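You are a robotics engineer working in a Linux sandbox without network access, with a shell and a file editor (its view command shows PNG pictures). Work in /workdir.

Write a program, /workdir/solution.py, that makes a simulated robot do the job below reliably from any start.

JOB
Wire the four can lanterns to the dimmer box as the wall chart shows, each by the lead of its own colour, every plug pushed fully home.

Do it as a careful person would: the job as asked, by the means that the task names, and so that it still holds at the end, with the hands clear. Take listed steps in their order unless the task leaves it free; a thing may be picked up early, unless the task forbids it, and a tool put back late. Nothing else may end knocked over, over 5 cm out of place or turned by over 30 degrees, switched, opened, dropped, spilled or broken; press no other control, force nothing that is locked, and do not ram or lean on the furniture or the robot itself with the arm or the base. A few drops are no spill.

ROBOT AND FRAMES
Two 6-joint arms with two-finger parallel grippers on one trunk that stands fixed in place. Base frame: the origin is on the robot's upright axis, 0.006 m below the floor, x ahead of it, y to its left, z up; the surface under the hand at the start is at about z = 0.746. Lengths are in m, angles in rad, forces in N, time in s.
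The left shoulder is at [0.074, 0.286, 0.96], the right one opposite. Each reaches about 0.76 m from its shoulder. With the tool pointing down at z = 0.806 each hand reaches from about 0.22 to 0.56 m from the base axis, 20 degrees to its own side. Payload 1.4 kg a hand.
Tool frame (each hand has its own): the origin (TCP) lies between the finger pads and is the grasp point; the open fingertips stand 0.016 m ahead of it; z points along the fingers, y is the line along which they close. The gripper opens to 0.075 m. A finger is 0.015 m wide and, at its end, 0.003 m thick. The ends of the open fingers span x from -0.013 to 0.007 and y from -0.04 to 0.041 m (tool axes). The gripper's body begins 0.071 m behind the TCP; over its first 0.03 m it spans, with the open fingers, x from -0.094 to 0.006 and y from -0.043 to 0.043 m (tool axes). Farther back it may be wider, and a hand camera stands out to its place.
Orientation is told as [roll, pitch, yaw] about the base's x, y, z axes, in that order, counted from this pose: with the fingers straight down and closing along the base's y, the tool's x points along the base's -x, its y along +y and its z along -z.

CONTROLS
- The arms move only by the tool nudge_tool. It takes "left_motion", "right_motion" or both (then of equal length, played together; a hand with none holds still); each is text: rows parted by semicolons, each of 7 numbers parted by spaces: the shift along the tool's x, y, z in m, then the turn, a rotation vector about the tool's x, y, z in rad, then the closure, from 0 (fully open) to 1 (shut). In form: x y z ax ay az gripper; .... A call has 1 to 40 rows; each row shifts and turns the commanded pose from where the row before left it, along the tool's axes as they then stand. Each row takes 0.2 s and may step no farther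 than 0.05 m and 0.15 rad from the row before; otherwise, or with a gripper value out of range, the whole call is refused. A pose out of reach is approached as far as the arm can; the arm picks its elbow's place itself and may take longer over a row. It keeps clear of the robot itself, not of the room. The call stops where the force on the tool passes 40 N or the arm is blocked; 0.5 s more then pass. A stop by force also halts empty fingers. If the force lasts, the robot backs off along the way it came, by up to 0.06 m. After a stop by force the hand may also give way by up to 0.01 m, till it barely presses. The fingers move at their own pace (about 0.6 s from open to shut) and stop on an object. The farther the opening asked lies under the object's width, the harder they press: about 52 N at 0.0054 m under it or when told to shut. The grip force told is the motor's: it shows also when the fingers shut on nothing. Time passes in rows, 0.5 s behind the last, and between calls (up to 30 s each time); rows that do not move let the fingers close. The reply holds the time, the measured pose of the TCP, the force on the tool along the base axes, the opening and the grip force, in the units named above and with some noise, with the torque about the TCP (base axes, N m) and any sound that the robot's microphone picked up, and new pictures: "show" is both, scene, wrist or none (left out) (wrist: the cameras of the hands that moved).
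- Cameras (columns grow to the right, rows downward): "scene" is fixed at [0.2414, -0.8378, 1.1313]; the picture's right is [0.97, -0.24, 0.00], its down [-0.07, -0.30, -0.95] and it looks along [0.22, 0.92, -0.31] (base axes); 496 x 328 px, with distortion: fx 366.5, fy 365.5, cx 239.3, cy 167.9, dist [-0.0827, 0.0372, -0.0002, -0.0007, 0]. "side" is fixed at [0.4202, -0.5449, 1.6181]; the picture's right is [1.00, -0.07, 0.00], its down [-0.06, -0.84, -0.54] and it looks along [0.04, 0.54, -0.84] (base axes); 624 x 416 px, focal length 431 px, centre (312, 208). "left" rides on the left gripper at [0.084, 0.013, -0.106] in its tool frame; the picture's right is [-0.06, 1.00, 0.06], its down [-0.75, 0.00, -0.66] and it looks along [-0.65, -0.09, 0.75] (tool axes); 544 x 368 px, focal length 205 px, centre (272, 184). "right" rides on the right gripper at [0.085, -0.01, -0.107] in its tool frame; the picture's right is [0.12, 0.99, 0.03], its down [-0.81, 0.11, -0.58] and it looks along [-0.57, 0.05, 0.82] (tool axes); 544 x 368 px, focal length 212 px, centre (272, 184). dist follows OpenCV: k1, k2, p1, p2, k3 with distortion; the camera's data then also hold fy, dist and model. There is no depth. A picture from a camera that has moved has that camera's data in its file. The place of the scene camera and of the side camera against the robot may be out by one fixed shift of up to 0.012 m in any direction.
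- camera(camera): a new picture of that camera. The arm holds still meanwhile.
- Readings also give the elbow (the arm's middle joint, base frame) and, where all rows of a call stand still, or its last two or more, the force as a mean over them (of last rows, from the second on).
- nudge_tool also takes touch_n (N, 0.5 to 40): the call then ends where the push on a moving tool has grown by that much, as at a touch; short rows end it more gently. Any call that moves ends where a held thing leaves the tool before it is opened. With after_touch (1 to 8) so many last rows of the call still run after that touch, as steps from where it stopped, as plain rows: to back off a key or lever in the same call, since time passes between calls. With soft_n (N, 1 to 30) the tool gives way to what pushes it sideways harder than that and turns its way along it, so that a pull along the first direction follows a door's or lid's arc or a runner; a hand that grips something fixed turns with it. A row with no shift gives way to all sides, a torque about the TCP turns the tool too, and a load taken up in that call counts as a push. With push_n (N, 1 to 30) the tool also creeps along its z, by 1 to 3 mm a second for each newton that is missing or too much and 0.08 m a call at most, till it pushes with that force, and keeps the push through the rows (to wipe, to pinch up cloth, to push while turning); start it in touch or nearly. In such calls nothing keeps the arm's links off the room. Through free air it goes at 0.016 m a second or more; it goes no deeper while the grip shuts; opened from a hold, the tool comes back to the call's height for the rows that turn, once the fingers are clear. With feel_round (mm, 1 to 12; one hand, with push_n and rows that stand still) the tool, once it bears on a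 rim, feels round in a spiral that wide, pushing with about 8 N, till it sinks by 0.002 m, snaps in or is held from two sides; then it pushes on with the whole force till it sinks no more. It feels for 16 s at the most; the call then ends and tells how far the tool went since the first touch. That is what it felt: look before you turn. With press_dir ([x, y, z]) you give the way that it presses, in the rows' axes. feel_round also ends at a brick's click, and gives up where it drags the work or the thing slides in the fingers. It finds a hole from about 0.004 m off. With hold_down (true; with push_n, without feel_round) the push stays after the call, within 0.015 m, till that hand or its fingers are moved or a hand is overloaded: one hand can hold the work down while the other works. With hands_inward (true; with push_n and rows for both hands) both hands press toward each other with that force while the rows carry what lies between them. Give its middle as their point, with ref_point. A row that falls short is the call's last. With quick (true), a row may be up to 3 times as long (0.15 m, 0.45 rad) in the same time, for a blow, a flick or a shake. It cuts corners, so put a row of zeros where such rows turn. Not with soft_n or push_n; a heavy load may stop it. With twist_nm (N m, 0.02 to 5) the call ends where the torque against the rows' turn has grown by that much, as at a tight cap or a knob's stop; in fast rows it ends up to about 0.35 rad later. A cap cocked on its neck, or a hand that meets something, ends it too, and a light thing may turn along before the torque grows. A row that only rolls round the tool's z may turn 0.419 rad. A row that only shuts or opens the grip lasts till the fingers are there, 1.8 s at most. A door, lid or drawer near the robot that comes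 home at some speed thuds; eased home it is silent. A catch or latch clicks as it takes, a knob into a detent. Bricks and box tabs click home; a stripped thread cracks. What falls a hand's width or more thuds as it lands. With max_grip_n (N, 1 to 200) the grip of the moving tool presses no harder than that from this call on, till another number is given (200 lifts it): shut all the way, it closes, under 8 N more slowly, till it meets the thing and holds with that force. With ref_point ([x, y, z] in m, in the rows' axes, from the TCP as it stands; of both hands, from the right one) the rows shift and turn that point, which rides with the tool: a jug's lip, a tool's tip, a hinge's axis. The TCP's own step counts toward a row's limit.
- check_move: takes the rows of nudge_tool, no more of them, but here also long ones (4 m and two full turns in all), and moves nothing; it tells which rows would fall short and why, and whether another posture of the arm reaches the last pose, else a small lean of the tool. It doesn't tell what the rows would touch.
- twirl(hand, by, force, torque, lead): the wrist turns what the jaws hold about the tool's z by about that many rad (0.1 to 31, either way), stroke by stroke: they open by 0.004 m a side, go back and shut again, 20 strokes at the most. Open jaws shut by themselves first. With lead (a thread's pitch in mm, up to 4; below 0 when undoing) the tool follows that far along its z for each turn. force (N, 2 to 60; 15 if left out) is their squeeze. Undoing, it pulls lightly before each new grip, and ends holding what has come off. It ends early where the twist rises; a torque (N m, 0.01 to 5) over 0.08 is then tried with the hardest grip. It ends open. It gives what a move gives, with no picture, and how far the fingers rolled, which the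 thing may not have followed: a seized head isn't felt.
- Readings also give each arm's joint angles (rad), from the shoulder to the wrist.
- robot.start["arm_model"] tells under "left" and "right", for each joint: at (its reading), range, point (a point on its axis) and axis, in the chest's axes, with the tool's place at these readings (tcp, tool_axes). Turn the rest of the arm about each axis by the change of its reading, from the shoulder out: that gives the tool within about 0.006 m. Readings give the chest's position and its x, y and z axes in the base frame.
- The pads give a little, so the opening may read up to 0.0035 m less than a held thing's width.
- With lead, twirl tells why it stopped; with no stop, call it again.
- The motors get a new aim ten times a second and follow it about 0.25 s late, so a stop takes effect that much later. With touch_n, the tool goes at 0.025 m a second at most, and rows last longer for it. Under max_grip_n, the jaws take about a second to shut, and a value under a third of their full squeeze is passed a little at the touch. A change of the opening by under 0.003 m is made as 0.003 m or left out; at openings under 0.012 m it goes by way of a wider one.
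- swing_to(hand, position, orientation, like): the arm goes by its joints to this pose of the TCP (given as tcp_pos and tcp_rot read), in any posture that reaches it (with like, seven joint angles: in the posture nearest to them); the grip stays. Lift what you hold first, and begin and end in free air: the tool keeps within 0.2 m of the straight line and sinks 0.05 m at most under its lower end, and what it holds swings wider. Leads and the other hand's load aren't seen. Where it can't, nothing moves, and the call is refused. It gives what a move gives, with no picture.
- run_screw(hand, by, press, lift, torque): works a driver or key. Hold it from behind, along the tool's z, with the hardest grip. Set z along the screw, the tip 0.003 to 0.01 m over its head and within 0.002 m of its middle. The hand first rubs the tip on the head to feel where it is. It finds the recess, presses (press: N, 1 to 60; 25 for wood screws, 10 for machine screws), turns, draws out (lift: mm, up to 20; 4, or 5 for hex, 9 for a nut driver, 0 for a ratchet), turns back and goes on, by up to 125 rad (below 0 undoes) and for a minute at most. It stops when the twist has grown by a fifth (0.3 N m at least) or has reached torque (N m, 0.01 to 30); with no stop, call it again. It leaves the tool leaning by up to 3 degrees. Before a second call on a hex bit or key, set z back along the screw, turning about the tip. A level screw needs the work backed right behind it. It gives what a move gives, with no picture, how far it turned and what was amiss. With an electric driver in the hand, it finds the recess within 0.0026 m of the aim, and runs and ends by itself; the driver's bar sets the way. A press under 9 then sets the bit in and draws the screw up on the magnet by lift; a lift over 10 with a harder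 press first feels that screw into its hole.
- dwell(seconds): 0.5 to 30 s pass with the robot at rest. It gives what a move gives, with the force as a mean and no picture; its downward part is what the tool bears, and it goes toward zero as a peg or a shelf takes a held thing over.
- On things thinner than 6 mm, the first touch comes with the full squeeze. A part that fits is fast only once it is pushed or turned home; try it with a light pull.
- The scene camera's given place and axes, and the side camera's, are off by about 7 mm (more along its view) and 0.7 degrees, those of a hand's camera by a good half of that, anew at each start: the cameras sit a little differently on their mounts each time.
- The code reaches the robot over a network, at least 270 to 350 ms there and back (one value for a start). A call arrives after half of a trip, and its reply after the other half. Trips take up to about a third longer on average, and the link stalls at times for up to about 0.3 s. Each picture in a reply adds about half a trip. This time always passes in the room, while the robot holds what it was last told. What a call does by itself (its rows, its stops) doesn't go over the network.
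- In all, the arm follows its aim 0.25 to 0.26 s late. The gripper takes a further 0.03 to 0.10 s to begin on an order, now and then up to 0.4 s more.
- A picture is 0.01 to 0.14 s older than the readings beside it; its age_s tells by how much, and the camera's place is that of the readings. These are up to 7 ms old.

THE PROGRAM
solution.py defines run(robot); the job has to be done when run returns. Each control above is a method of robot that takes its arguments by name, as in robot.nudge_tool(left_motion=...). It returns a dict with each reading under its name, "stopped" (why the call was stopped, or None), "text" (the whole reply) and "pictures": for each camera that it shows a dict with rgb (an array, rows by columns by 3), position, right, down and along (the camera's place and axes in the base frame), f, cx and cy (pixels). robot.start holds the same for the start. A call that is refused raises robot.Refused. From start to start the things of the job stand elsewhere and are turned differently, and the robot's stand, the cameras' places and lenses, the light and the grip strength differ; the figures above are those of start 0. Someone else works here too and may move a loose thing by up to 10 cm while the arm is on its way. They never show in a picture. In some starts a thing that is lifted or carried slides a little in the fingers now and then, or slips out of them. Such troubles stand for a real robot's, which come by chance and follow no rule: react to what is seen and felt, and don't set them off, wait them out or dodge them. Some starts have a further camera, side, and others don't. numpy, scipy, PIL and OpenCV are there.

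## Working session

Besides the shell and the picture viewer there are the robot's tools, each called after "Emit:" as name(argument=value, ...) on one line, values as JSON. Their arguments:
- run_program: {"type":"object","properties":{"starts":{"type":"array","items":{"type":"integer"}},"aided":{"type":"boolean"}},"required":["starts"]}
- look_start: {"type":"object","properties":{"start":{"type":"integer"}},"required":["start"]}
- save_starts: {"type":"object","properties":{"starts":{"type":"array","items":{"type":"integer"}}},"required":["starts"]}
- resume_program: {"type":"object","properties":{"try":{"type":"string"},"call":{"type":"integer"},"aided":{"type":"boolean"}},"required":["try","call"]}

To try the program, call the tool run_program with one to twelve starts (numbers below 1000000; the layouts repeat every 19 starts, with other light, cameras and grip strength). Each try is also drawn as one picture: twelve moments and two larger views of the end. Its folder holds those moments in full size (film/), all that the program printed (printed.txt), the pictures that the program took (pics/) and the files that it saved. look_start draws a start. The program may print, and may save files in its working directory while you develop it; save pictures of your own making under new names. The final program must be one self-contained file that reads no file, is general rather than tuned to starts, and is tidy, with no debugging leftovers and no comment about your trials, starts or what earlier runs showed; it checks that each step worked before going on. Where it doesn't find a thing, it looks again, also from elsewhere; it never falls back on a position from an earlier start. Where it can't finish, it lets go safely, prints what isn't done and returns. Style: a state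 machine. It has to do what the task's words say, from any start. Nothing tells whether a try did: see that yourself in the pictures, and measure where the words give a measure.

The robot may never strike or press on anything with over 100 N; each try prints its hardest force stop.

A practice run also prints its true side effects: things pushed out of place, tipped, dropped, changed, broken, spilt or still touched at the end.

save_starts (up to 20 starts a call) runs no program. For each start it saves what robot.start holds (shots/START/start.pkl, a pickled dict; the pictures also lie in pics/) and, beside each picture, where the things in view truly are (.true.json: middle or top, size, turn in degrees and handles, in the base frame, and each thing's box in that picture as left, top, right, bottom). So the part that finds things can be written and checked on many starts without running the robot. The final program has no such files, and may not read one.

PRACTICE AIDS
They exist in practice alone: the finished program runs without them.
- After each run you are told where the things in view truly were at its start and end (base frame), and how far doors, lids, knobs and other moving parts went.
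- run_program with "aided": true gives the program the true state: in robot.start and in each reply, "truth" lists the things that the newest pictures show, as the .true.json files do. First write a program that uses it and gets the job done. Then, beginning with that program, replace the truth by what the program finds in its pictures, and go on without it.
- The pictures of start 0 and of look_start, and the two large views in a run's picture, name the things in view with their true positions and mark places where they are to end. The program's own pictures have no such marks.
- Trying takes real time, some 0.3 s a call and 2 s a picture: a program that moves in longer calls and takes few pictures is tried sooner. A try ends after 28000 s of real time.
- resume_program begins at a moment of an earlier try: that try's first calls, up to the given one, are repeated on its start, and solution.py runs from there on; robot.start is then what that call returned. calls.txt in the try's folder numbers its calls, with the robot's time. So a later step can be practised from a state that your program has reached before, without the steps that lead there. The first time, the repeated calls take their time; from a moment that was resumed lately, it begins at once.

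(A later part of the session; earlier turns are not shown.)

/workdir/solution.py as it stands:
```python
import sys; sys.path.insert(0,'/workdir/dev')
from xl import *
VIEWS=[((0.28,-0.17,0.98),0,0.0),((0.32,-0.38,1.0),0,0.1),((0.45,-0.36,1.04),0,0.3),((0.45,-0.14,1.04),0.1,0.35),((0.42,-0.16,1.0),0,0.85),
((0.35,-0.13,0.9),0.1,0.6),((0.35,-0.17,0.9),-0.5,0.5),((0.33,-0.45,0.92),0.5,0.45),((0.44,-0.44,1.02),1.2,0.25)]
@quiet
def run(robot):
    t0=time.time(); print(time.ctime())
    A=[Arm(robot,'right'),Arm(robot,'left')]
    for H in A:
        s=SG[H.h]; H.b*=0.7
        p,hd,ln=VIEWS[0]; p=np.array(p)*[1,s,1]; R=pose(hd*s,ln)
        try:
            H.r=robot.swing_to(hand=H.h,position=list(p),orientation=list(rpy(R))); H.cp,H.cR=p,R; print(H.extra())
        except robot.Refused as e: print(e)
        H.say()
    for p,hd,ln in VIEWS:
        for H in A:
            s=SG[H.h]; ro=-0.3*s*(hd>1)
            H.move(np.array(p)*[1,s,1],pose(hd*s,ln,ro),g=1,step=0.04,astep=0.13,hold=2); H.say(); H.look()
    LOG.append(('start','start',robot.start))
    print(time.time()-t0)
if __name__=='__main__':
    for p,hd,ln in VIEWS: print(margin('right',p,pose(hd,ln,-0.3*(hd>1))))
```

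```bash
cd /workdir && cat dev/build.py && cat src/p0_head.py src/p1_geometry.py src/p2_vision.py
```

```text
"""concatenate src/p*.py -> dev/sol.py (importable); with an argument also -> solution.py (+ that dev tail file)"""
import glob,sys
s='\n\n'.join(open(f).read() for f in sorted(glob.glob('/workdir/src/p*.py')))
open('/workdir/dev/sol.py','w').write(s)
if len(sys.argv)>1:
    open('/workdir/solution.py','w').write(s+''.join('\n\n'+open('/workdir/dev/'+a).read() for a in sys.argv[1:] if a!='final'))
print(s.count('\n'),'lines')
"""Wires the four can lanterns to the dimmer box as the wall chart shows.

The hand cameras survey the table, which also calibrates the arms, and read the chart. A state machine
then takes one plug after the other by its sides, lines it up with its socket by sight and works it in
with a twisting push until it snaps home. A lantern is set aside only where the hand needs the room.

Poses are 4 x 4 matrices in the base frame. Lengths are in m, angles in rad, forces in N.
"""
import heapq
import itertools
from dataclasses import dataclass

import cv2
import numpy as np
from scipy import ndimage
from scipy.spatial.transform import Rotation

COLOURS = ("red", "yellow", "green", "blue")
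HANDS = ("left", "right")
X, Y, Z = np.eye(3)
# ---------------------------------------------------------------- poses and kinematics

SIDE = {"left": 1, "right": -1}
JOINT_LOW = np.array([-2.583, -1.536, 0.035, -1.536, 0.035, -2.059])
JOINT_HIGH = np.array([3.019, 2.059, 3.054, 1.536, 3.107, 2.059])
FLANGE = np.array([[0, 0, 1, 0.1663], [0, 1, 0, 0], [-1, 0, 0, -0.044], [0, 0, 0, 1]])
FINGERS_DOWN = np.diag([-1.0, 1, -1, 1])


def length(vectors):
    return np.linalg.norm(vectors, axis=-1)


def unit(vectors):
    return vectors / (length(vectors)[..., None] + 1e-12)


def wrap(angle):
    return (angle + np.pi) % (2 * np.pi) - np.pi


def shift(by):
    pose = np.tile(np.eye(4), np.shape(by)[:-1] + (1, 1))
    pose[..., :3, 3] = by
    return pose


def turn(axis, angle):
    i, j = {"x": (1, 2), "y": (2, 0), "z": (0, 1)}[axis]
    pose = np.tile(np.eye(4), np.shape(angle) + (1, 1))
    pose[..., i, i] = pose[..., j, j] = np.cos(angle)
    pose[..., j, i] = np.sin(angle)
    pose[..., i, j] = -pose[..., j, i]
    return pose


def spin(vector, about=(0, 0, 0)):
    """A turn by a rotation vector round a point."""
    pose = np.eye(4)
    pose[:3, :3] = Rotation.from_rotvec(vector).as_matrix()
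    return shift(about) @ pose @ shift(np.negative(about))


def rotation_of(pose):
    return Rotation.from_matrix(pose[..., :3, :3]).as_rotvec()


def place_of(pose):
    return pose[..., :3, 3]


def heading_of(pose):
    return np.arctan2(pose[..., 1, 0], pose[..., 0, 0])


def level(place, heading):
    return shift(place) @ turn("z", heading)


def apply(pose, points):
    """Points given in a pose's axes, told in the axes that the pose is given in."""
    turned = np.asarray(points) @ np.swapaxes(pose[..., :3, :3], -1, -2)
    return turned + (place_of(pose)[..., None, :] if np.ndim(points) > 1 else place_of(pose))


def tool_pose(place, heading, lean, roll=0.0):
    """The tool with its fingers leaning forward from straight down, rolled about its heading."""
    return level(place, heading) @ turn("x", roll) @ turn("y", -lean) @ FINGERS_DOWN


def chain(hand, q):
    """The tool's pose, and a point on each joint's axis with the direction of that axis."""
    s = -SIDE[hand]
    joints = (((0.06, -0.3 * s, 0.96), "z", s, 0), ((0.02, 0, 0), "y", 1, 0),
              ((0, 0, 0.264), "y", 1, np.pi / 2), ((0.245, 0, 0.06), "y", 1, 0),
              ((0.074, 0, 0), "z", -s, np.pi / 2), ((0, 0, 0), "x", s, 0))
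    pose, points, axes = np.eye(4), [], []
    for i, (link, axis, sign, zero) in enumerate(joints):
        pose = pose @ shift(link) @ turn(axis, sign * (q[..., i] - zero))
        points.append(place_of(pose))
        axes.append(sign * pose[..., :3, "xyz".index(axis)])
    return pose @ FLANGE, np.stack(points, -2), np.stack(axes, -2)


def forward(hand, q):
    return chain(hand, q)[0]


def inverse(hand, pose):
    """The joint angles for a tool pose; NaN where it is too far."""
    s = -SIDE[hand]
    wrist = pose @ np.linalg.inv(FLANGE)
    x, y, z = np.moveaxis(place_of(wrist) - (0.06, -0.3 * s, 0.96), -1, 0)
    swing = np.arctan2(y, x)
    m = turn("z", -swing) @ wrist
    yaw = np.arcsin(np.clip(m[..., 1, 0], -1, 1))
    pitch = np.arctan2(-m[..., 2, 0], m[..., 0, 0])
    roll = np.arctan2(-m[..., 1, 2], m[..., 1, 1])
    out, up = np.hypot(x, y) - 0.02 - 0.074 * np.cos(pitch), z + 0.074 * np.sin(pitch)
    upper, fore = 0.264, np.hypot(0.245, 0.06)
    cosine = (out ** 2 + up ** 2 - upper ** 2 - fore ** 2) / (2 * upper * fore)
    bend = np.arccos(np.where(abs(cosine) < 1, cosine, np.nan))
    shoulder = np.arctan2(out, up) - np.arctan2(fore * np.sin(bend), upper + fore * cosine)
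    elbow = bend + np.arctan2(0.06, 0.245)
    return np.stack([s * swing, shoulder, elbow, pitch - shoulder - elbow + np.pi / 2,
                     np.pi / 2 - s * yaw, s * roll], -1)


def slack_of(q):
    """How far the joints are from their ends and the elbow from being stretched straight."""
    ends = np.minimum(q - JOINT_LOW, JOINT_HIGH - q).min(-1)
    return np.nan_to_num(np.minimum(ends, q[..., 2] - 0.45), nan=-1.0)


def hand_points(opening, camera):
    """Points on the fingers, the gripper's body, the camera and its stalk, in the tool's axes."""
    depth = np.array([0.016, 0.006, -0.005, -0.017, -0.029, -0.04, -0.053, -0.066])
    knots = [-0.066, -0.04, -0.005, 0.016]
    front = np.interp(depth, knots, [-0.088, -0.058, -0.03, -0.011])
    half = opening / 2 + np.interp(depth, knots, [0.027, 0.02, 0.008, 0.003])
    slices = [*zip(depth, front, half), (-0.073, -0.094, 0.043), (-0.1, -0.094, 0.043)]
    points = [(x, side * y, z) for z, edge, y in slices for side in (-1, 1)
              for x in np.linspace(edge, 0.005, 2 + int(-edge / 0.022))]
    points += [(x, y, z) for x in (-0.094, 0.005) for y in (-0.02, 0, 0.02) for z in (-0.073, -0.1)]
    points += [(-0.044 + r * np.cos(a), r * np.sin(a), z) for a in np.arange(8) * np.pi / 4
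               for r, z in ((0.032, -0.125), (0.042, -0.155), (0.042, -0.19))]
    corners = apply(camera, list(itertools.product((-0.014, 0.014), (-0.014, 0.014), (-0.032, -0.004))))
    return np.vstack([points, corners, np.linspace(corners.mean(0), (-0.02, 0, -0.135), 7)])
# ---------------------------------------------------------------- pictures

# Each colour's direction in the plane of log chroma (degrees), its spread and its least strength.
HUES = {"red": (35, 22, 0.38), "yellow": (84, 17, 0.42), "green": (150, 32, 0.2), "blue": (-113, 30, 0.27)}

# The strokes of the digits in hundredths of their height, from their middle.
STROKES = {
    1: [[(-25, 26), (5, 43), (5, -43)], [(-26, -43), (33, -43)]],
    2: [[(-26, 24), (-19, 38), (1, 43), (20, 38), (26, 21), (18, 4), (-16, -22), (-26, -43), (29, -43)]],
    3: [[(-25, 26), (-18, 39), (1, 43), (18, 38), (25, 23), (18, 8), (-5, 1), (20, -4), (28, -22),
         (20, -39), (1, -44), (-19, -39), (-27, -26)]],
    4: [[(16, -44), (16, 43), (10, 43), (-32, -21), (34, -21)]],
}


def digit_print(number, across, up):
    """The brightness, 0 to 1, of a printed digit of height 1 at the given places."""
    spots = np.stack([across, up], -1)
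    gap = np.full(across.shape, 9.0)
    for stroke in STROKES[number]:
        for a, b in itertools.pairwise(np.array(stroke) / 100):
            part = np.clip((spots - a) @ (b - a) / ((b - a) @ (b - a)), 0, 1)
            gap = np.minimum(gap, length((spots - a - part[..., None] * (b - a)) * (0.85, 1.1)))
    return np.clip((gap - 0.065) / 0.04, 0, 1)


def disc(radius, across, up):
    return np.clip((radius - np.hypot(across, up)) / 0.0006 + 0.5, 0, 1)


def sample(image, pixels):
    """The image between its pixels; zero outside it."""
    grid = np.nan_to_num(pixels, nan=-9).astype(np.float32).reshape(-1, *pixels.shape[-2:])
    values = cv2.remap(image.astype(np.float32, copy=False), grid, None, cv2.INTER_LINEAR)
    return values.reshape(pixels.shape[:-1] + image.shape[2:])


def widen(mask, by):
    shape = cv2.getStructuringElement(cv2.MORPH_ELLIPSE, (2 * by + 1, 2 * by + 1))
    return cv2.dilate(mask.astype(np.uint8), shape) > 0


@dataclass
class Mark:
    """A print on a flat face of a thing: its middle, its axes, half its size and its brightness."""
    middle: np.ndarray
    across: np.ndarray
    up: np.ndarray
    half: float
    shade: object


class View:
    """A hand camera's picture, with the joint readings at which it was taken."""

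    def __init__(self, picture, hand, joints, opening):
        self.hand, self.joints, self.opening = hand, joints, opening
        self.focal = picture["f"]
        self.centre = np.array([picture["cx"], picture["cy"]]) - 0.5
        self.pose = shift(picture["position"])
        self.pose[:3, :3] = np.transpose([picture["right"], picture["down"], picture["along"]])
        self.tool = forward(hand, joints)
        self.mount = np.linalg.inv(self.tool) @ self.pose
        self.play = np.zeros(6)

        image = cv2.GaussianBlur(picture["rgb"].astype(np.float32), (0, 0), 0.6)
        some = image.reshape(-1, 3)[::7]
        plain = some[(some.min(1) > np.maximum(90, 0.55 * some.max(1))) & (some.max(1) < 250)]
        self.image = image / np.median(unit(plain) * 3 ** 0.5, 0) if len(plain) > 200 else image
        self.grey = self.image.mean(2)
        r, g, b = np.moveaxis(np.log(self.image + 12), 2, 0)
        chroma = (r - g) / 2 ** 0.5 + 1j * (r + g - 2 * b) / 6 ** 0.5
        hue, strength = np.angle(chroma, deg=True), abs(chroma)
        self.masks = {colour: (abs(hue - middle) < spread) & (strength > least)
                      for colour, (middle, spread, least) in HUES.items()}
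        self.coloured = np.any(list(self.masks.values()), 0)

    @property
    def eye(self):
        return place_of(self.pose)

    def depth(self, points):
        return (points - self.eye) @ self.pose[:3, 2]

    def project(self, points):
        seen = (points - self.eye) @ self.pose[:3, :3]
        depth = np.where(seen[..., 2:] > 0.01, seen[..., 2:], np.nan)
        return self.centre + self.focal * seen[..., :2] / depth

    def rays(self, pixels):
        flat = (np.asarray(pixels) - self.centre) / self.focal
        return flat @ self.pose[:3, :2].T + self.pose[:3, 2]

    def meet(self, pixels, height):
        """Where the pixels' rays come down to a height."""
        rays = self.rays(pixels)
        return self.eye + rays * (height - self.eye[2]) / np.minimum(rays[..., 2:], -1e-3)

    def inside(self, pixels, border=4):
        return ((pixels > border) & (pixels < np.subtract(self.grey.shape[::-1], border + 1))).all(-1)

    def cover(self, hulls):
        """The pixels that the given convex bodies cover."""
        mask = np.zeros(self.grey.shape, np.uint8)
        for points in hulls:
            pixels = self.project(points)
            pixels = pixels[np.isfinite(pixels[:, 0])]
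            if len(pixels) > 2:
                cv2.fillConvexPoly(mask, cv2.convexHull(np.round(pixels).astype(np.int32)), 1)
        return mask > 0

    def own_hand(self):
        """The pixels that the camera's own gripper covers."""
        points = hand_points(self.opening, self.mount)
        points = points[points[:, 0] < 0.01]
        finger = points[(points[:, 2] > -0.07) & (points[:, 1] > 0)]
        finger = np.vstack([finger, finger * (1, 0, 1) + Y * self.opening / 2])
        body = points[points[:, 2] < -0.06] * (1, 1.1, 1)
        return self.cover(apply(self.tool, hull) for hull in (finger, finger * (1, -1, 1), body))

    def blobs(self, mask, height, radius):
        """Place, pixel and area of the mask's parts that, if at this height, are thicker than the radius."""
        mask = cv2.morphologyEx(mask.astype(np.uint8), cv2.MORPH_CLOSE, np.ones((3, 3), np.uint8))
        mask = ndimage.binary_fill_holes(mask) & widen(mask, 2)
        pixels = np.moveaxis(np.indices(mask.shape)[::-1], 0, -1)
        size = np.clip(self.depth(self.meet(pixels, height)), 0.05, 1) / self.focal
        core = (ndimage.distance_transform_edt(mask) - 0.4) * size > radius
        if not core.any():
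            return []
        labels, count = ndimage.label(mask & ((ndimage.distance_transform_edt(~core) - 1) * size < radius * 1.3))
        found = []
        for label in range(1, count + 1):
            part = pixels[labels == label]
            place = self.meet(part.mean(0), height)
            if self.inside(part, 0).all():
                found.append((place, part.mean(0), len(part) * (self.depth(place) / self.focal) ** 2
                              * self.depth(place) / length(place - self.eye)))
        return found

    def find_edges(self, mask, points, outward, reach):
        """Where the mask ends near each point: which were found, their pixels and the edge's normals."""
        start = self.project(points)
        sight = unit(points - self.eye)
        normal = unit(np.cross(sight, np.cross(outward, sight)) @ self.pose[:3, :2])
        steps = np.arange(-reach, reach + 0.1, 0.25)
        within = sample(mask, start[:, None] + normal[:, None] * steps[:, None]) > 0.5
        away = np.where(within[:, :-1] & ~within[:, 1:], abs(steps[:-1]), np.inf)
        pixels = start + normal * steps[away.argmin(1), None]
        profile = sample(self.image, pixels[:, None] + normal[:, None] * np.linspace(-2.5, 2.5, 21)[:, None])
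        inner, outer = profile[:, :3].mean(1), profile[:, -3:].mean(1)
        share = np.einsum("ijk,ik->ij", profile - outer[:, None], inner - outer)
        share = np.clip(share / (length(inner - outer)[:, None] ** 2 + 1), 0, 1)
        pixels += normal * (share.mean(1, keepdims=True) - 0.5) * 5.25
        return np.isfinite(away.min(1)) & self.inside(pixels), pixels, normal

    def find_mark(self, mark, frame, reach, hidden):
        """The pixel of a mark's middle, looked for this far round where it should be, and how like it is."""
        middle = apply(frame, mark.middle)
        across, up = frame[:3, :3] @ mark.across, frame[:3, :3] @ mark.up
        if unit(self.eye - middle) @ np.cross(across, up) < 0.3 or not self.inside(self.project(middle), 8):
            return None, 0.0
        cell = 0.0005
        half, extra = int(mark.half / cell), int(reach / cell) + 1
        u, v = np.meshgrid(*[np.arange(-half - extra, half + extra + 1) * cell] * 2)
        pixels = self.project(middle + u[..., None] * across + v[..., None] * up)
        inner = np.s_[extra:-extra, extra:-extra]
        blur = [0.8 / np.nanmean(length(np.diff(pixels, axis=axis))) for axis in (0, 1)]
        shade = ndimage.gaussian_filter(mark.shade(u[inner], v[inner]), blur).astype(np.float32)
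        valid = (sample(~hidden, pixels) > 0.99).astype(np.float32)
        patch, flat = sample(self.grey, pixels) / 255 * valid, np.ones_like(shade)
        n, a, b, aa, bb, ab = (cv2.matchTemplate(image, kernel, cv2.TM_CCORR) for image, kernel in (
            (valid, flat), (patch, flat), (valid, shade), (patch ** 2, flat), (valid, shade ** 2), (patch, shade)))
        spread = (n * bb - b * b).clip(0)
        likeness = (n * ab - a * b) / np.sqrt((n * aa - a * a + (0.012 * n) ** 2).clip(0) * spread + 1)
        likeness *= spread > 0.3 * shade.var() * shade.size ** 2
        row, column = np.unravel_index(likeness.argmax(), likeness.shape)
        if min(row, column) == 0 or max(row, column) == 2 * extra:
            return None, 0.0
        fine = [(a - c) / (2 * (a - 2 * b + c) - 1e-9)
                for a, b, c in (likeness[row, column - 1:column + 2], likeness[row - 1:row + 2, column])]
        offset = (np.add((column, row), fine) - extra) * cell
        return self.project(middle + offset[0] * across + offset[1] * up), float(likeness[row, column])


def true_mount(views):
    """The camera's pose on its hand, set right by where it sees the tips of the open fingers."""
    view = views[0]
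    grey = np.max([np.where(other.coloured, 255, other.grey) for other in views], 0)
    tips = np.array([(0.004, side * (view.opening / 2 + 0.0015), 0.0137) for side in (-1, 1)])
    window = np.moveaxis(np.mgrid[-24:24:0.25, -24:24:0.25], 0, -1)
    seen = []
    for tip in tips:
        guess, root = view.project(apply(view.tool, [tip, tip * (1, 1.1, -1)]))
        patch, onward = sample(grey, guess + window), window @ unit(guess - root)
        labels, _ = ndimage.label(patch < (np.percentile(patch, 3) + np.median(patch)) / 2)
        finger = labels == np.bincount(labels[labels > 0], minlength=1).argmax()
        seen.append(guess + window[finger & (onward > onward[finger].max() - 0.02 * view.focal)].mean(0))
    rays = unit(view.rays(seen) @ view.tool[:3, :3])
    across = np.eye(3) - rays[:, :, None] * rays[:, None]
    error = np.linalg.solve(across.sum(0), np.einsum("ijk,ik->j", across, tips)) - place_of(view.mount)
    return shift(error if length(error) < 0.015 else 0 * error) @ view.mount
```

```bash
cd /workdir && cat src/p3_things.py src/p4_scene.py
```

```text
# ---------------------------------------------------------------- the things on the table


@dataclass
class Sighting:
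    """Points of a thing, each seen to lie on the line through a pixel across a normal."""
    view: View
    thing: object
    points: np.ndarray
    pixels: np.ndarray
    normals: np.ndarray
    noise: float

    @classmethod
    def of_point(cls, view, thing, point, pixel, noise):
        return cls(view, thing, np.array([point] * 2), np.array([pixel] * 2), np.eye(2), noise)


def block_edges(half):
    """Points along the edges of a block, and for each the normals of the two faces that meet there."""
    points, normals = [], []
    for k, i, j in itertools.product(range(3), (-1, 1), (-1, 1)):
        along, first, second = np.roll(np.eye(3), -k, 0) * [[1], [i], [j]]
        for part in (-0.7, -0.25, 0.25, 0.7):
            points.append((along * part + first + second) * half)
            normals.append((first, second))
    return np.array(points), np.array(normals)


class Thing:
    """A rigid thing. Its x is the way that a plug is pushed in, its z is up; sizes are those at scale 1."""

    SOLIDS = ()  # upright prisms: half depth, half width, radius added all round, bottom, top
    REST = 0.0  # the height of its origin over the table
    GIVE = (0.0007, 0.008)  # how far its height and its tilt may differ from lying flat

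    def __init__(self, colour, pose, scale):
        self.colour, self.pose, self.scale = colour, pose, scale

    def at(self, pose):
        return type(self)(self.colour, pose, self.scale)

    @property
    def place(self):
        return place_of(self.pose)

    @property
    def heading(self):
        return heading_of(self.pose)

    @property
    def frame(self):
        return self.pose @ np.diag([self.scale] * 3 + [1])

    def hulls(self):
        round_about = np.exp(1j * (np.arange(16) + 0.5) * np.pi / 8)
        return [apply(self.frame, [(np.sign(a.real) * dx + r * a.real, np.sign(a.imag) * dy + r * a.imag, z)
                                   for a in round_about for z in (bottom, top)])
                for dx, dy, r, bottom, top in self.SOLIDS]

    def distance(self, points):
        local = apply(np.linalg.inv(self.frame), points)
        x, y, z = abs(local[..., 0]), abs(local[..., 1]), local[..., 2]
        least = np.inf
        for dx, dy, r, _, top in self.SOLIDS:
            least = np.minimum(least, corner_distance(corner_distance(x - dx, y - dy) - r, z - top))
        return least * self.scale

    def mark_sightings(self, view, marks, reach, hidden):
        found = [(mark, *view.find_mark(mark, self.frame, reach, hidden)) for mark in marks]
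        return [Sighting.of_point(view, self, mark.middle, pixel, 0.3)
                for mark, pixel, likeness in found if likeness > 0.72]

    def edge_sightings(self, view, points, outward, reach, hidden):
        world = apply(self.frame, points)
        if not view.inside(view.project(world)).any():
            return []
        mask = cv2.morphologyEx(view.masks[self.colour].astype(np.uint8), cv2.MORPH_CLOSE, np.ones((3, 3)))
        span = np.clip(reach * view.focal / view.depth(world).mean(), 3, 30)
        found, pixels, normals = view.find_edges(mask, world, outward @ self.pose[:3, :3].T, span)
        found &= sample(hidden, pixels + 2 * normals) < 0.5
        return [Sighting(view, self, points[found], pixels[found], normals[found], 0.6)] if found.any() else []


def corner_distance(a, b):
    """The signed distance from a corner, given those from its two faces."""
    return np.where((a > 0) & (b > 0), np.sqrt(a * a + b * b), np.maximum(a, b))


class Lantern(Thing):
    RADIUS, HEIGHT, PAINT = 0.0306, 0.167, (0.0632, 0.1637)
    SOLIDS = ((0.041, 0.041, 0, 0, 0.061), (0, 0, 0.0315, 0.061, HEIGHT))
    RING = Mark(np.array([-0.041, 0, 0.0385]), -Y, Z, 0.016,
                lambda u, v: 0.5 + 0.5 * (disc(0.0118, u, v) - disc(0.0063, u, v) - disc(0.003, u, v)))

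    def socket(self, _=None):
        return self.pose @ shift(self.RING.middle * self.scale)

    def sightings(self, view, reach, hidden):
        x, y, _ = apply(np.linalg.inv(self.frame), view.eye)
        edge = np.arccos(min(0.99, self.RADIUS / np.hypot(x, y)))
        low, high = self.PAINT
        spots = [(side * edge, z, 0) for side in (-1, 1) for z in np.linspace(low + 0.01, high - 0.01, 7)]
        spots += [(a * edge, z, up) for z, up in ((low, -1), (high, 1)) for a in np.linspace(-0.6, 0.6, 5)]
        angle, height, up = np.array(spots).T[..., None]
        radial = np.cos(angle + np.arctan2(y, x)) * X + np.sin(angle + np.arctan2(y, x)) * Y
        points, outward = radial * self.RADIUS + height * Z, np.where(up, up * Z, radial)
        return (self.edge_sightings(view, points, outward, reach, hidden)
                + self.mark_sightings(view, [self.RING], reach, hidden | widen(view.coloured, 1)))


class Box(Thing):
    HEIGHT, PITCH = 0.077, 0.03655
    SOLIDS = ((0.048, 0.082, 0, 0, HEIGHT),)
    GIVE = (0.0015, 0.02)

    def marks(self, number):
        """An outlet's hole, the digit over it and the digit on the top."""
        y = (2.5 - number) * self.PITCH
        return [Mark(np.array([-0.048, y, 0.0383]), -Y, Z, 0.008, lambda u, v: 1 - disc(0.003, u, v)),
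                Mark(np.array([-0.048, y, 0.0614]), -Y, Z, 0.012,
                     lambda u, v: digit_print(number, u / 0.0196, v / 0.0196)),
                Mark(np.array([-0.0289, y, self.HEIGHT]), -Y, X, 0.0155,
                     lambda u, v: digit_print(number, u / 0.0238, v / 0.0238))]

    def socket(self, number):
        return self.pose @ shift(self.marks(number)[0].middle * self.scale)

    def sightings(self, view, reach, hidden):
        marks = [mark for number in STROKES for mark in self.marks(number)]
        return self.mark_sightings(view, marks, reach, hidden | widen(view.coloured, 1))


class Plug(Thing):
    HALF, ROUNDING = np.array([0.0128, 0.0059, 0.0059]), 0.0012
    TIP, TAIL, PIN = 0.0228, 0.0228, 0.009
    SOLIDS = ((TAIL, 0.006, 0, -0.006, 0.006),)
    REST = 0.006
    GIVE = (0.0008, 0.05)

    def sightings(self, view, reach, hidden):
        points, normals = block_edges(self.HALF - self.ROUNDING)
        facing = np.einsum("ijk,ik->ij", normals, apply(np.linalg.inv(self.frame), view.eye) - points)
        outward = unit(np.einsum("ij,ijk->ik", abs(facing[:, ::-1]), normals))
        outline = facing.prod(1) < 0
        return self.edge_sightings(view, (points + outward * self.ROUNDING)[outline], outward[outline], reach, hidden)
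# ---------------------------------------------------------------- the scene, as the pictures tell it


class Plan:
    """A grid over the table top, seen from above."""

    LOW, HIGH = np.array([0.1, -0.62]), np.array([0.78, 0.62])

    def __init__(self, cell):
        self.cell = cell
        self.spots = np.moveaxis(np.mgrid[self.LOW[0]:self.HIGH[0]:cell, self.LOW[1]:self.HIGH[1]:cell, 0:1], 0, -1)[:, :, 0]

    def read(self, grid, points):
        return sample(grid, ((points[..., :2] - self.LOW) / self.cell)[..., ::-1])

    def blend(self, views, images, hiddens, height):
        """The images laid on a level plane, each counting the more the nearer and steeper it looks."""
        spots, total, weights = (self.spots + height * Z).astype(np.float32), 0, 1e-6
        for view, image, hidden in zip(views, images, hiddens):
            pixels = view.project(spots)
            weight = sample(~hidden, pixels) * (0.1 * max(view.eye[2] - height, 0) / length(spots - view.eye) ** 3) ** 1.5
            total, weights = total + sample(image, pixels) * weight[..., None], weights + weight[..., None]
        return total / weights


class Scene:
    """Where everything is, and how each arm's readings differ from the truth."""

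    def __init__(self, table):
        self.table, self.scale, self.wall = table, 1.0, Plan.HIGH[0]
        self.offsets = {hand: np.zeros(6) for hand in HANDS}
        self.skews = {hand: np.zeros(3) for hand in HANDS}
        self.mounts, self.lanterns, self.box, self.plugs = {}, {}, None, []
        self.plan, self.leads = Plan(0.001), {}

    @property
    def standing(self):
        return [*self.lanterns.values(), *([self.box] if self.box else [])]

    def set_camera(self, view):
        view.mount = spin(self.skews[view.hand], 0.014 * Z) @ self.mounts[view.hand]
        view.tool, view.pivots, view.axes = chain(view.hand, view.joints + self.offsets[view.hand] + view.play)
        view.pose = view.tool @ view.mount
        return view

    def hidden(self, view, thing=None):
        """The pixels in which the thing, or else the table, is covered by the hand or by what stands."""
        far = length((thing.place - view.eye)[:2]) if thing and not isinstance(thing, Plug) else np.inf
        nearer = [other for other in self.standing if other.colour != getattr(thing, "colour", None) or far == np.inf]
        hulls = [hull for other in nearer if length((other.place - view.eye)[:2]) < far for hull in other.hulls()]
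        return widen(view.own_hand(), 3) | widen(view.cover(hulls), 1)

    def adjust(self, sightings, calibrate=False, play=0.004, rounds=4):
        """Fits the things, and if asked the arms, the table and the scale too, to the sightings."""
        views, things = [list(dict.fromkeys(part)) for part in zip(*[(s.view, s.thing) for s in sightings])]
        blocks, size = {}, 0
        for key, count in [(key, 6) for key in views + things] + [(hand, 9) for hand in HANDS] + [("room", 2)]:
            blocks[key], size = slice(size, size + count), size + count
        free = size if calibrate else size - 20
        for _ in range(rounds):
            rows, errors = [], []

            def expect(key, error, noise):
                rows.append(np.zeros((len(error), size)))
                rows[-1][:, blocks[key]] = np.diag(1 / np.broadcast_to(noise, len(error)))
                errors.append(np.divide(error, noise))

            for s in sightings:
                world = apply(s.thing.frame, s.points)
                error = np.nan_to_num(((s.pixels - s.view.project(world)) * s.normals).sum(1))
                depth, across = s.view.depth(world)[:, None], s.normals @ s.view.pose[:3, :2].T
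                aside = (across * (world - s.view.eye)).sum(1, keepdims=True)
                pull = s.view.focal / depth * (across - aside / depth * s.view.pose[:3, 2])
                joints = -np.einsum("ijk,ik->ij", np.cross(s.view.axes, world[:, None] - s.view.pivots), pull)
                skew = -np.cross(world - apply(s.view.tool, 0.014 * Z), pull) @ s.view.tool[:3, :3]
                row = np.zeros((len(error), size))
                row[:, blocks[s.thing]] = np.hstack([pull, np.cross(world - s.thing.place, pull)])
                row[:, blocks[s.view]] = joints
                row[:, blocks[s.view.hand]] = np.hstack([joints, skew])
                row[:, -1] = (pull * (world - s.thing.place)).sum(1)
                weight = 1 / np.hypot(s.noise, error / 2)
                rows.append(row * weight[:, None])
                errors.append(error * weight)
            for thing in things:
                sink, tilt = thing.GIVE
                upright = np.cross(thing.pose[:3, 2], Z)
                expect(thing, [0, 0, self.table + thing.REST - thing.place[2], *upright], [0.02, 0.02, sink, tilt, tilt, 0.2])
                rows[-1][2, -2] = -1 / sink
            for view in views:
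                expect(view, -view.play, play)
            for hand in HANDS:
                expect(hand, -np.r_[self.offsets[hand], self.skews[hand]], np.repeat([0.015, 0.035, 0.006], 3))
            expect("room", [0, 1 - self.scale], [0.01, 0.03])

            step = np.zeros(size)
            matrix = np.vstack(rows)[:, :free]
            step[:free] = np.linalg.solve(matrix.T @ matrix, matrix.T @ np.concatenate(errors))
            self.table, self.scale = self.table + step[-2], self.scale + step[-1]
            for hand in HANDS:
                self.offsets[hand] += step[blocks[hand]][:6]
                self.skews[hand] += step[blocks[hand]][6:]
            for thing in things:
                move = step[blocks[thing]]
                thing.pose, thing.scale = shift(move[:3]) @ spin(move[3:], thing.place) @ thing.pose, self.scale
            for view in views:
                view.play += step[blocks[view]]
                self.set_camera(view)

    def refine(self, views, things, reaches, **options):
        """Looks for the things' edges and marks ever more narrowly, fits them, and tells what was seen."""
        for reach in reaches:
            sightings = [s for view in views for thing in things
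                         for s in thing.sightings(view, reach, self.hidden(view, thing))]
            if not sightings:
                break
            self.adjust(sightings, **options)
        return sightings

    def spot_lantern(self, colour, views):
        """Puts the lantern where the most views show a can of its colour, and gives these sightings."""
        middle = np.mean(Lantern.PAINT) * Z
        spots = [(view, place - 0.024 * unit((view.eye - place) * (1, 1, 0)), pixel, area) for view in views
                 for place, pixel, area in view.blobs(view.masks[colour], self.table + middle[2], 0.012)
                 if 0.0016 < area < 0.01 and (Plan.LOW < place[:2]).all() and (place[:2] < Plan.HIGH).all()]
        if not spots:
            return []
        groups = [[other for other in spots if length(other[1] - spot[1]) < 0.07] for spot in spots]
        group = max(groups, key=lambda some: sum(spot[3] for spot in some))
        place = np.average([spot[1] for spot in group], 0, [spot[3] ** 3 for spot in group]) - middle
        lantern = self.lanterns[colour] = Lantern(colour, shift(place), self.scale)
        return [Sighting.of_point(view, lantern, middle + 0.024 * unit((view.eye - place) * (1, 1, 0)), pixel, 2.5)
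                for view, _, pixel, _ in group]

    def face_lantern(self, lantern, views):
        """Turns the lantern's model till its base's edges and its socket's ring agree with the views."""
        headings = np.radians(np.arange(-180, 180, 2.0))
        frames = level(lantern.place, headings) @ np.diag([self.scale] * 3 + [1])
        points, normals = block_edges(np.array([0.04, 0.04, 0.0285]))
        edges = apply(frames, points + 0.0315 * Z)
        alongs = np.cross(normals[:, 0], normals[:, 1]) @ frames[:, :3, :3].transpose(0, 2, 1)
        circle = np.array([(0, np.cos(a), np.sin(a)) for a in np.arange(12) * np.pi / 6])
        rings = apply(frames, Lantern.RING.middle + np.vstack([circle * r for r in (0.002, 0.009, 0.0165)]))
        ring_score, edge_score, edge_count = 0.02 * np.cos(headings), np.zeros(180), np.full(180, 10.0)
        for view in views:
            clear = ~(self.hidden(view, lantern) | widen(view.coloured, 2) | view.cover(lantern.hulls()[1:]))
            light = np.log(view.grey + 10)
            pixels = view.project(rings)
            hole, ring, face = sample(light, pixels).reshape(-1, 3, 12).transpose(1, 0, 2)
            contrast = np.minimum(np.percentile(ring - face, 30, axis=1), 2 * (ring - hole).mean(1))
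            facing = -(unit(view.eye - rings[:, 0]) * frames[:, :3, 0]).sum(1)
            ring_score += (sample(clear, pixels).mean(1) > 0.85) * (facing - 0.25).clip(0) * (contrast - 0.08).clip(-0.08)
            pixels = view.project(edges)
            across = unit(view.project(edges + alongs * 0.001) - pixels)[..., ::-1] * (1.5, -1.5)
            eyes = apply(np.linalg.inv(frames), view.eye)[:, None] - points - 0.0315 * Z
            seen = (np.einsum("jkl,ijl->ijk", normals, eyes).max(2) > 0) & (sample(clear, pixels) > 0.9) & view.inside(pixels)
            edge_score += (seen * abs(sample(light, pixels + across) - sample(light, pixels - across)).clip(0, 0.3)).sum(1)
            edge_count += seen.sum(1)
        edge_score /= edge_count
        lantern.pose = level(lantern.place, headings[np.argmax(ring_score + edge_score / (edge_score.max() + 1e-6))])

    def spot_box(self, views):
        """Finds the box by the row of digits on its top."""
        plan = Plan(0.002)
        ink = [1 - view.grey / (ndimage.grey_closing(view.grey, 9) + 1) for view in views]
        hiddens = [widen(view.own_hand() | view.coloured, 3) for view in views]
        picture = plan.blend(views, [np.dstack([one, one]) for one in ink], hiddens, self.table + Box.HEIGHT * self.scale)
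        picture = picture[..., 0].astype(np.float32)
        spots, best = (plan.spots[:81, :81] - plan.spots[40, 40]) / self.scale, 0.5
        shade = np.prod([digit_print(n, ((2.5 - n) * Box.PITCH - spots[..., 1]) / 0.0238, spots[..., 0] / 0.0238)
                         for n in STROKES], 0)
        strip = (abs(spots[..., 0]) < 0.02) & (abs(spots[..., 1]) < 0.075)
        print_ = ndimage.gaussian_filter(1 - shade, 0.8)
        print_ = unit(((print_ - print_[strip].mean()) * strip).ravel()).reshape(strip.shape)
        for heading in np.radians(np.arange(-180, 180, 3)):
            pixels = (apply(turn("z", -heading), spots * self.scale) / plan.cell + 40)[..., 1::-1]
            turned, flat = sample(print_, pixels), sample(strip, pixels)
            match, mean, power = (cv2.filter2D(image, -1, kernel) for image, kernel in
                                  ((picture, turned), (picture, flat), (picture ** 2, flat)))
            likeness = match / np.sqrt((power - mean ** 2 / flat.sum()).clip(0) + 0.5)
            if likeness.max() > best:
                best, place = likeness.max(), plan.spots.reshape(-1, 3)[likeness.argmax()] + self.table * Z
                self.box = Box("box", level(place, heading) @ shift(0.0289 * self.scale * X), self.scale)
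        return best

    def spot_plugs(self, views):
        """Maps the leads and finds the plugs that lie on the table."""
        images = [np.dstack([view.masks[colour] for colour in COLOURS]) for view in views]
        hiddens = [self.hidden(view) | widen(view.cover(one.hulls()[1] for one in self.lanterns.values()), 4) for view in views]
        maps = self.plan.blend(views, images, hiddens, self.table + 0.005)
        inner = [(x, y, 0) for x in np.linspace(-0.01, 0.01, 5) for y in (-0.0035, 0, 0.0035)]
        outer = [(x, y, 0) for x in np.linspace(-0.022, 0.014, 7) for y in (-0.011, 0.011)]
        tail = np.outer(np.linspace(-0.018, -0.03, 5), X)
        tries = level(np.array(list(itertools.product(*[np.arange(-3, 4) * 0.0015] * 2, [0])))[:, None],
                      np.radians(np.arange(0, 360, 6))).reshape(-1, 4, 4)
        self.plugs = []
        for colour, grid in zip(COLOURS, np.moveaxis(maps, 2, 0)):
            self.leads[colour] = grid = np.ascontiguousarray(grid, np.float32)
            mass, found = cv2.GaussianBlur(grid, (0, 0), 6), []
            for place in self.plan.spots[(mass > 0.42) & (mass == ndimage.maximum_filter(mass, 25))]:
                poses = shift(place + (self.table + Plug.REST) * Z) @ tries
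                body, beside, behind, ahead = (self.plan.read(grid, apply(poses, part)).mean(1)
                                               for part in (inner, outer, tail, -tail))
                scores = body - 0.6 * beside + 0.3 * (behind - ahead)
                found.append((scores.max(), Plug(colour, poses[scores.argmax()], self.scale)))
            found.sort(key=lambda one: -one[0])
            self.scores = getattr(self, "scores", []) + [[round(float(s), 2) for s, _ in found]]
            self.plugs += [plug for score, plug in found[:2] if score > 0.7]

    def survey(self, views):
        """Calibrates the arms and finds everything from scratch. Tells whether all that stands was found."""
        for view in views:
            self.set_camera(view)
        for _ in range(2):
            sightings = [self.spot_lantern(colour, views) for colour in COLOURS]
            if not all(sightings):
                return False
            self.adjust(sum(sightings, []), calibrate=True, rounds=8)
        self.refine(views, self.lanterns.values(), (0.012, 0.006), calibrate=True)
        self.likeness = self.spot_box(views)
        if not self.box:
            return False
        for lantern in self.lanterns.values():
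            self.face_lantern(lantern, views)
        self.refine(views, self.standing, (0.006,), calibrate=True)
        self.spot_plugs(views)
        self.last = self.refine(views, self.standing + self.plugs, (0.006, 0.004), calibrate=True)
        return True
```

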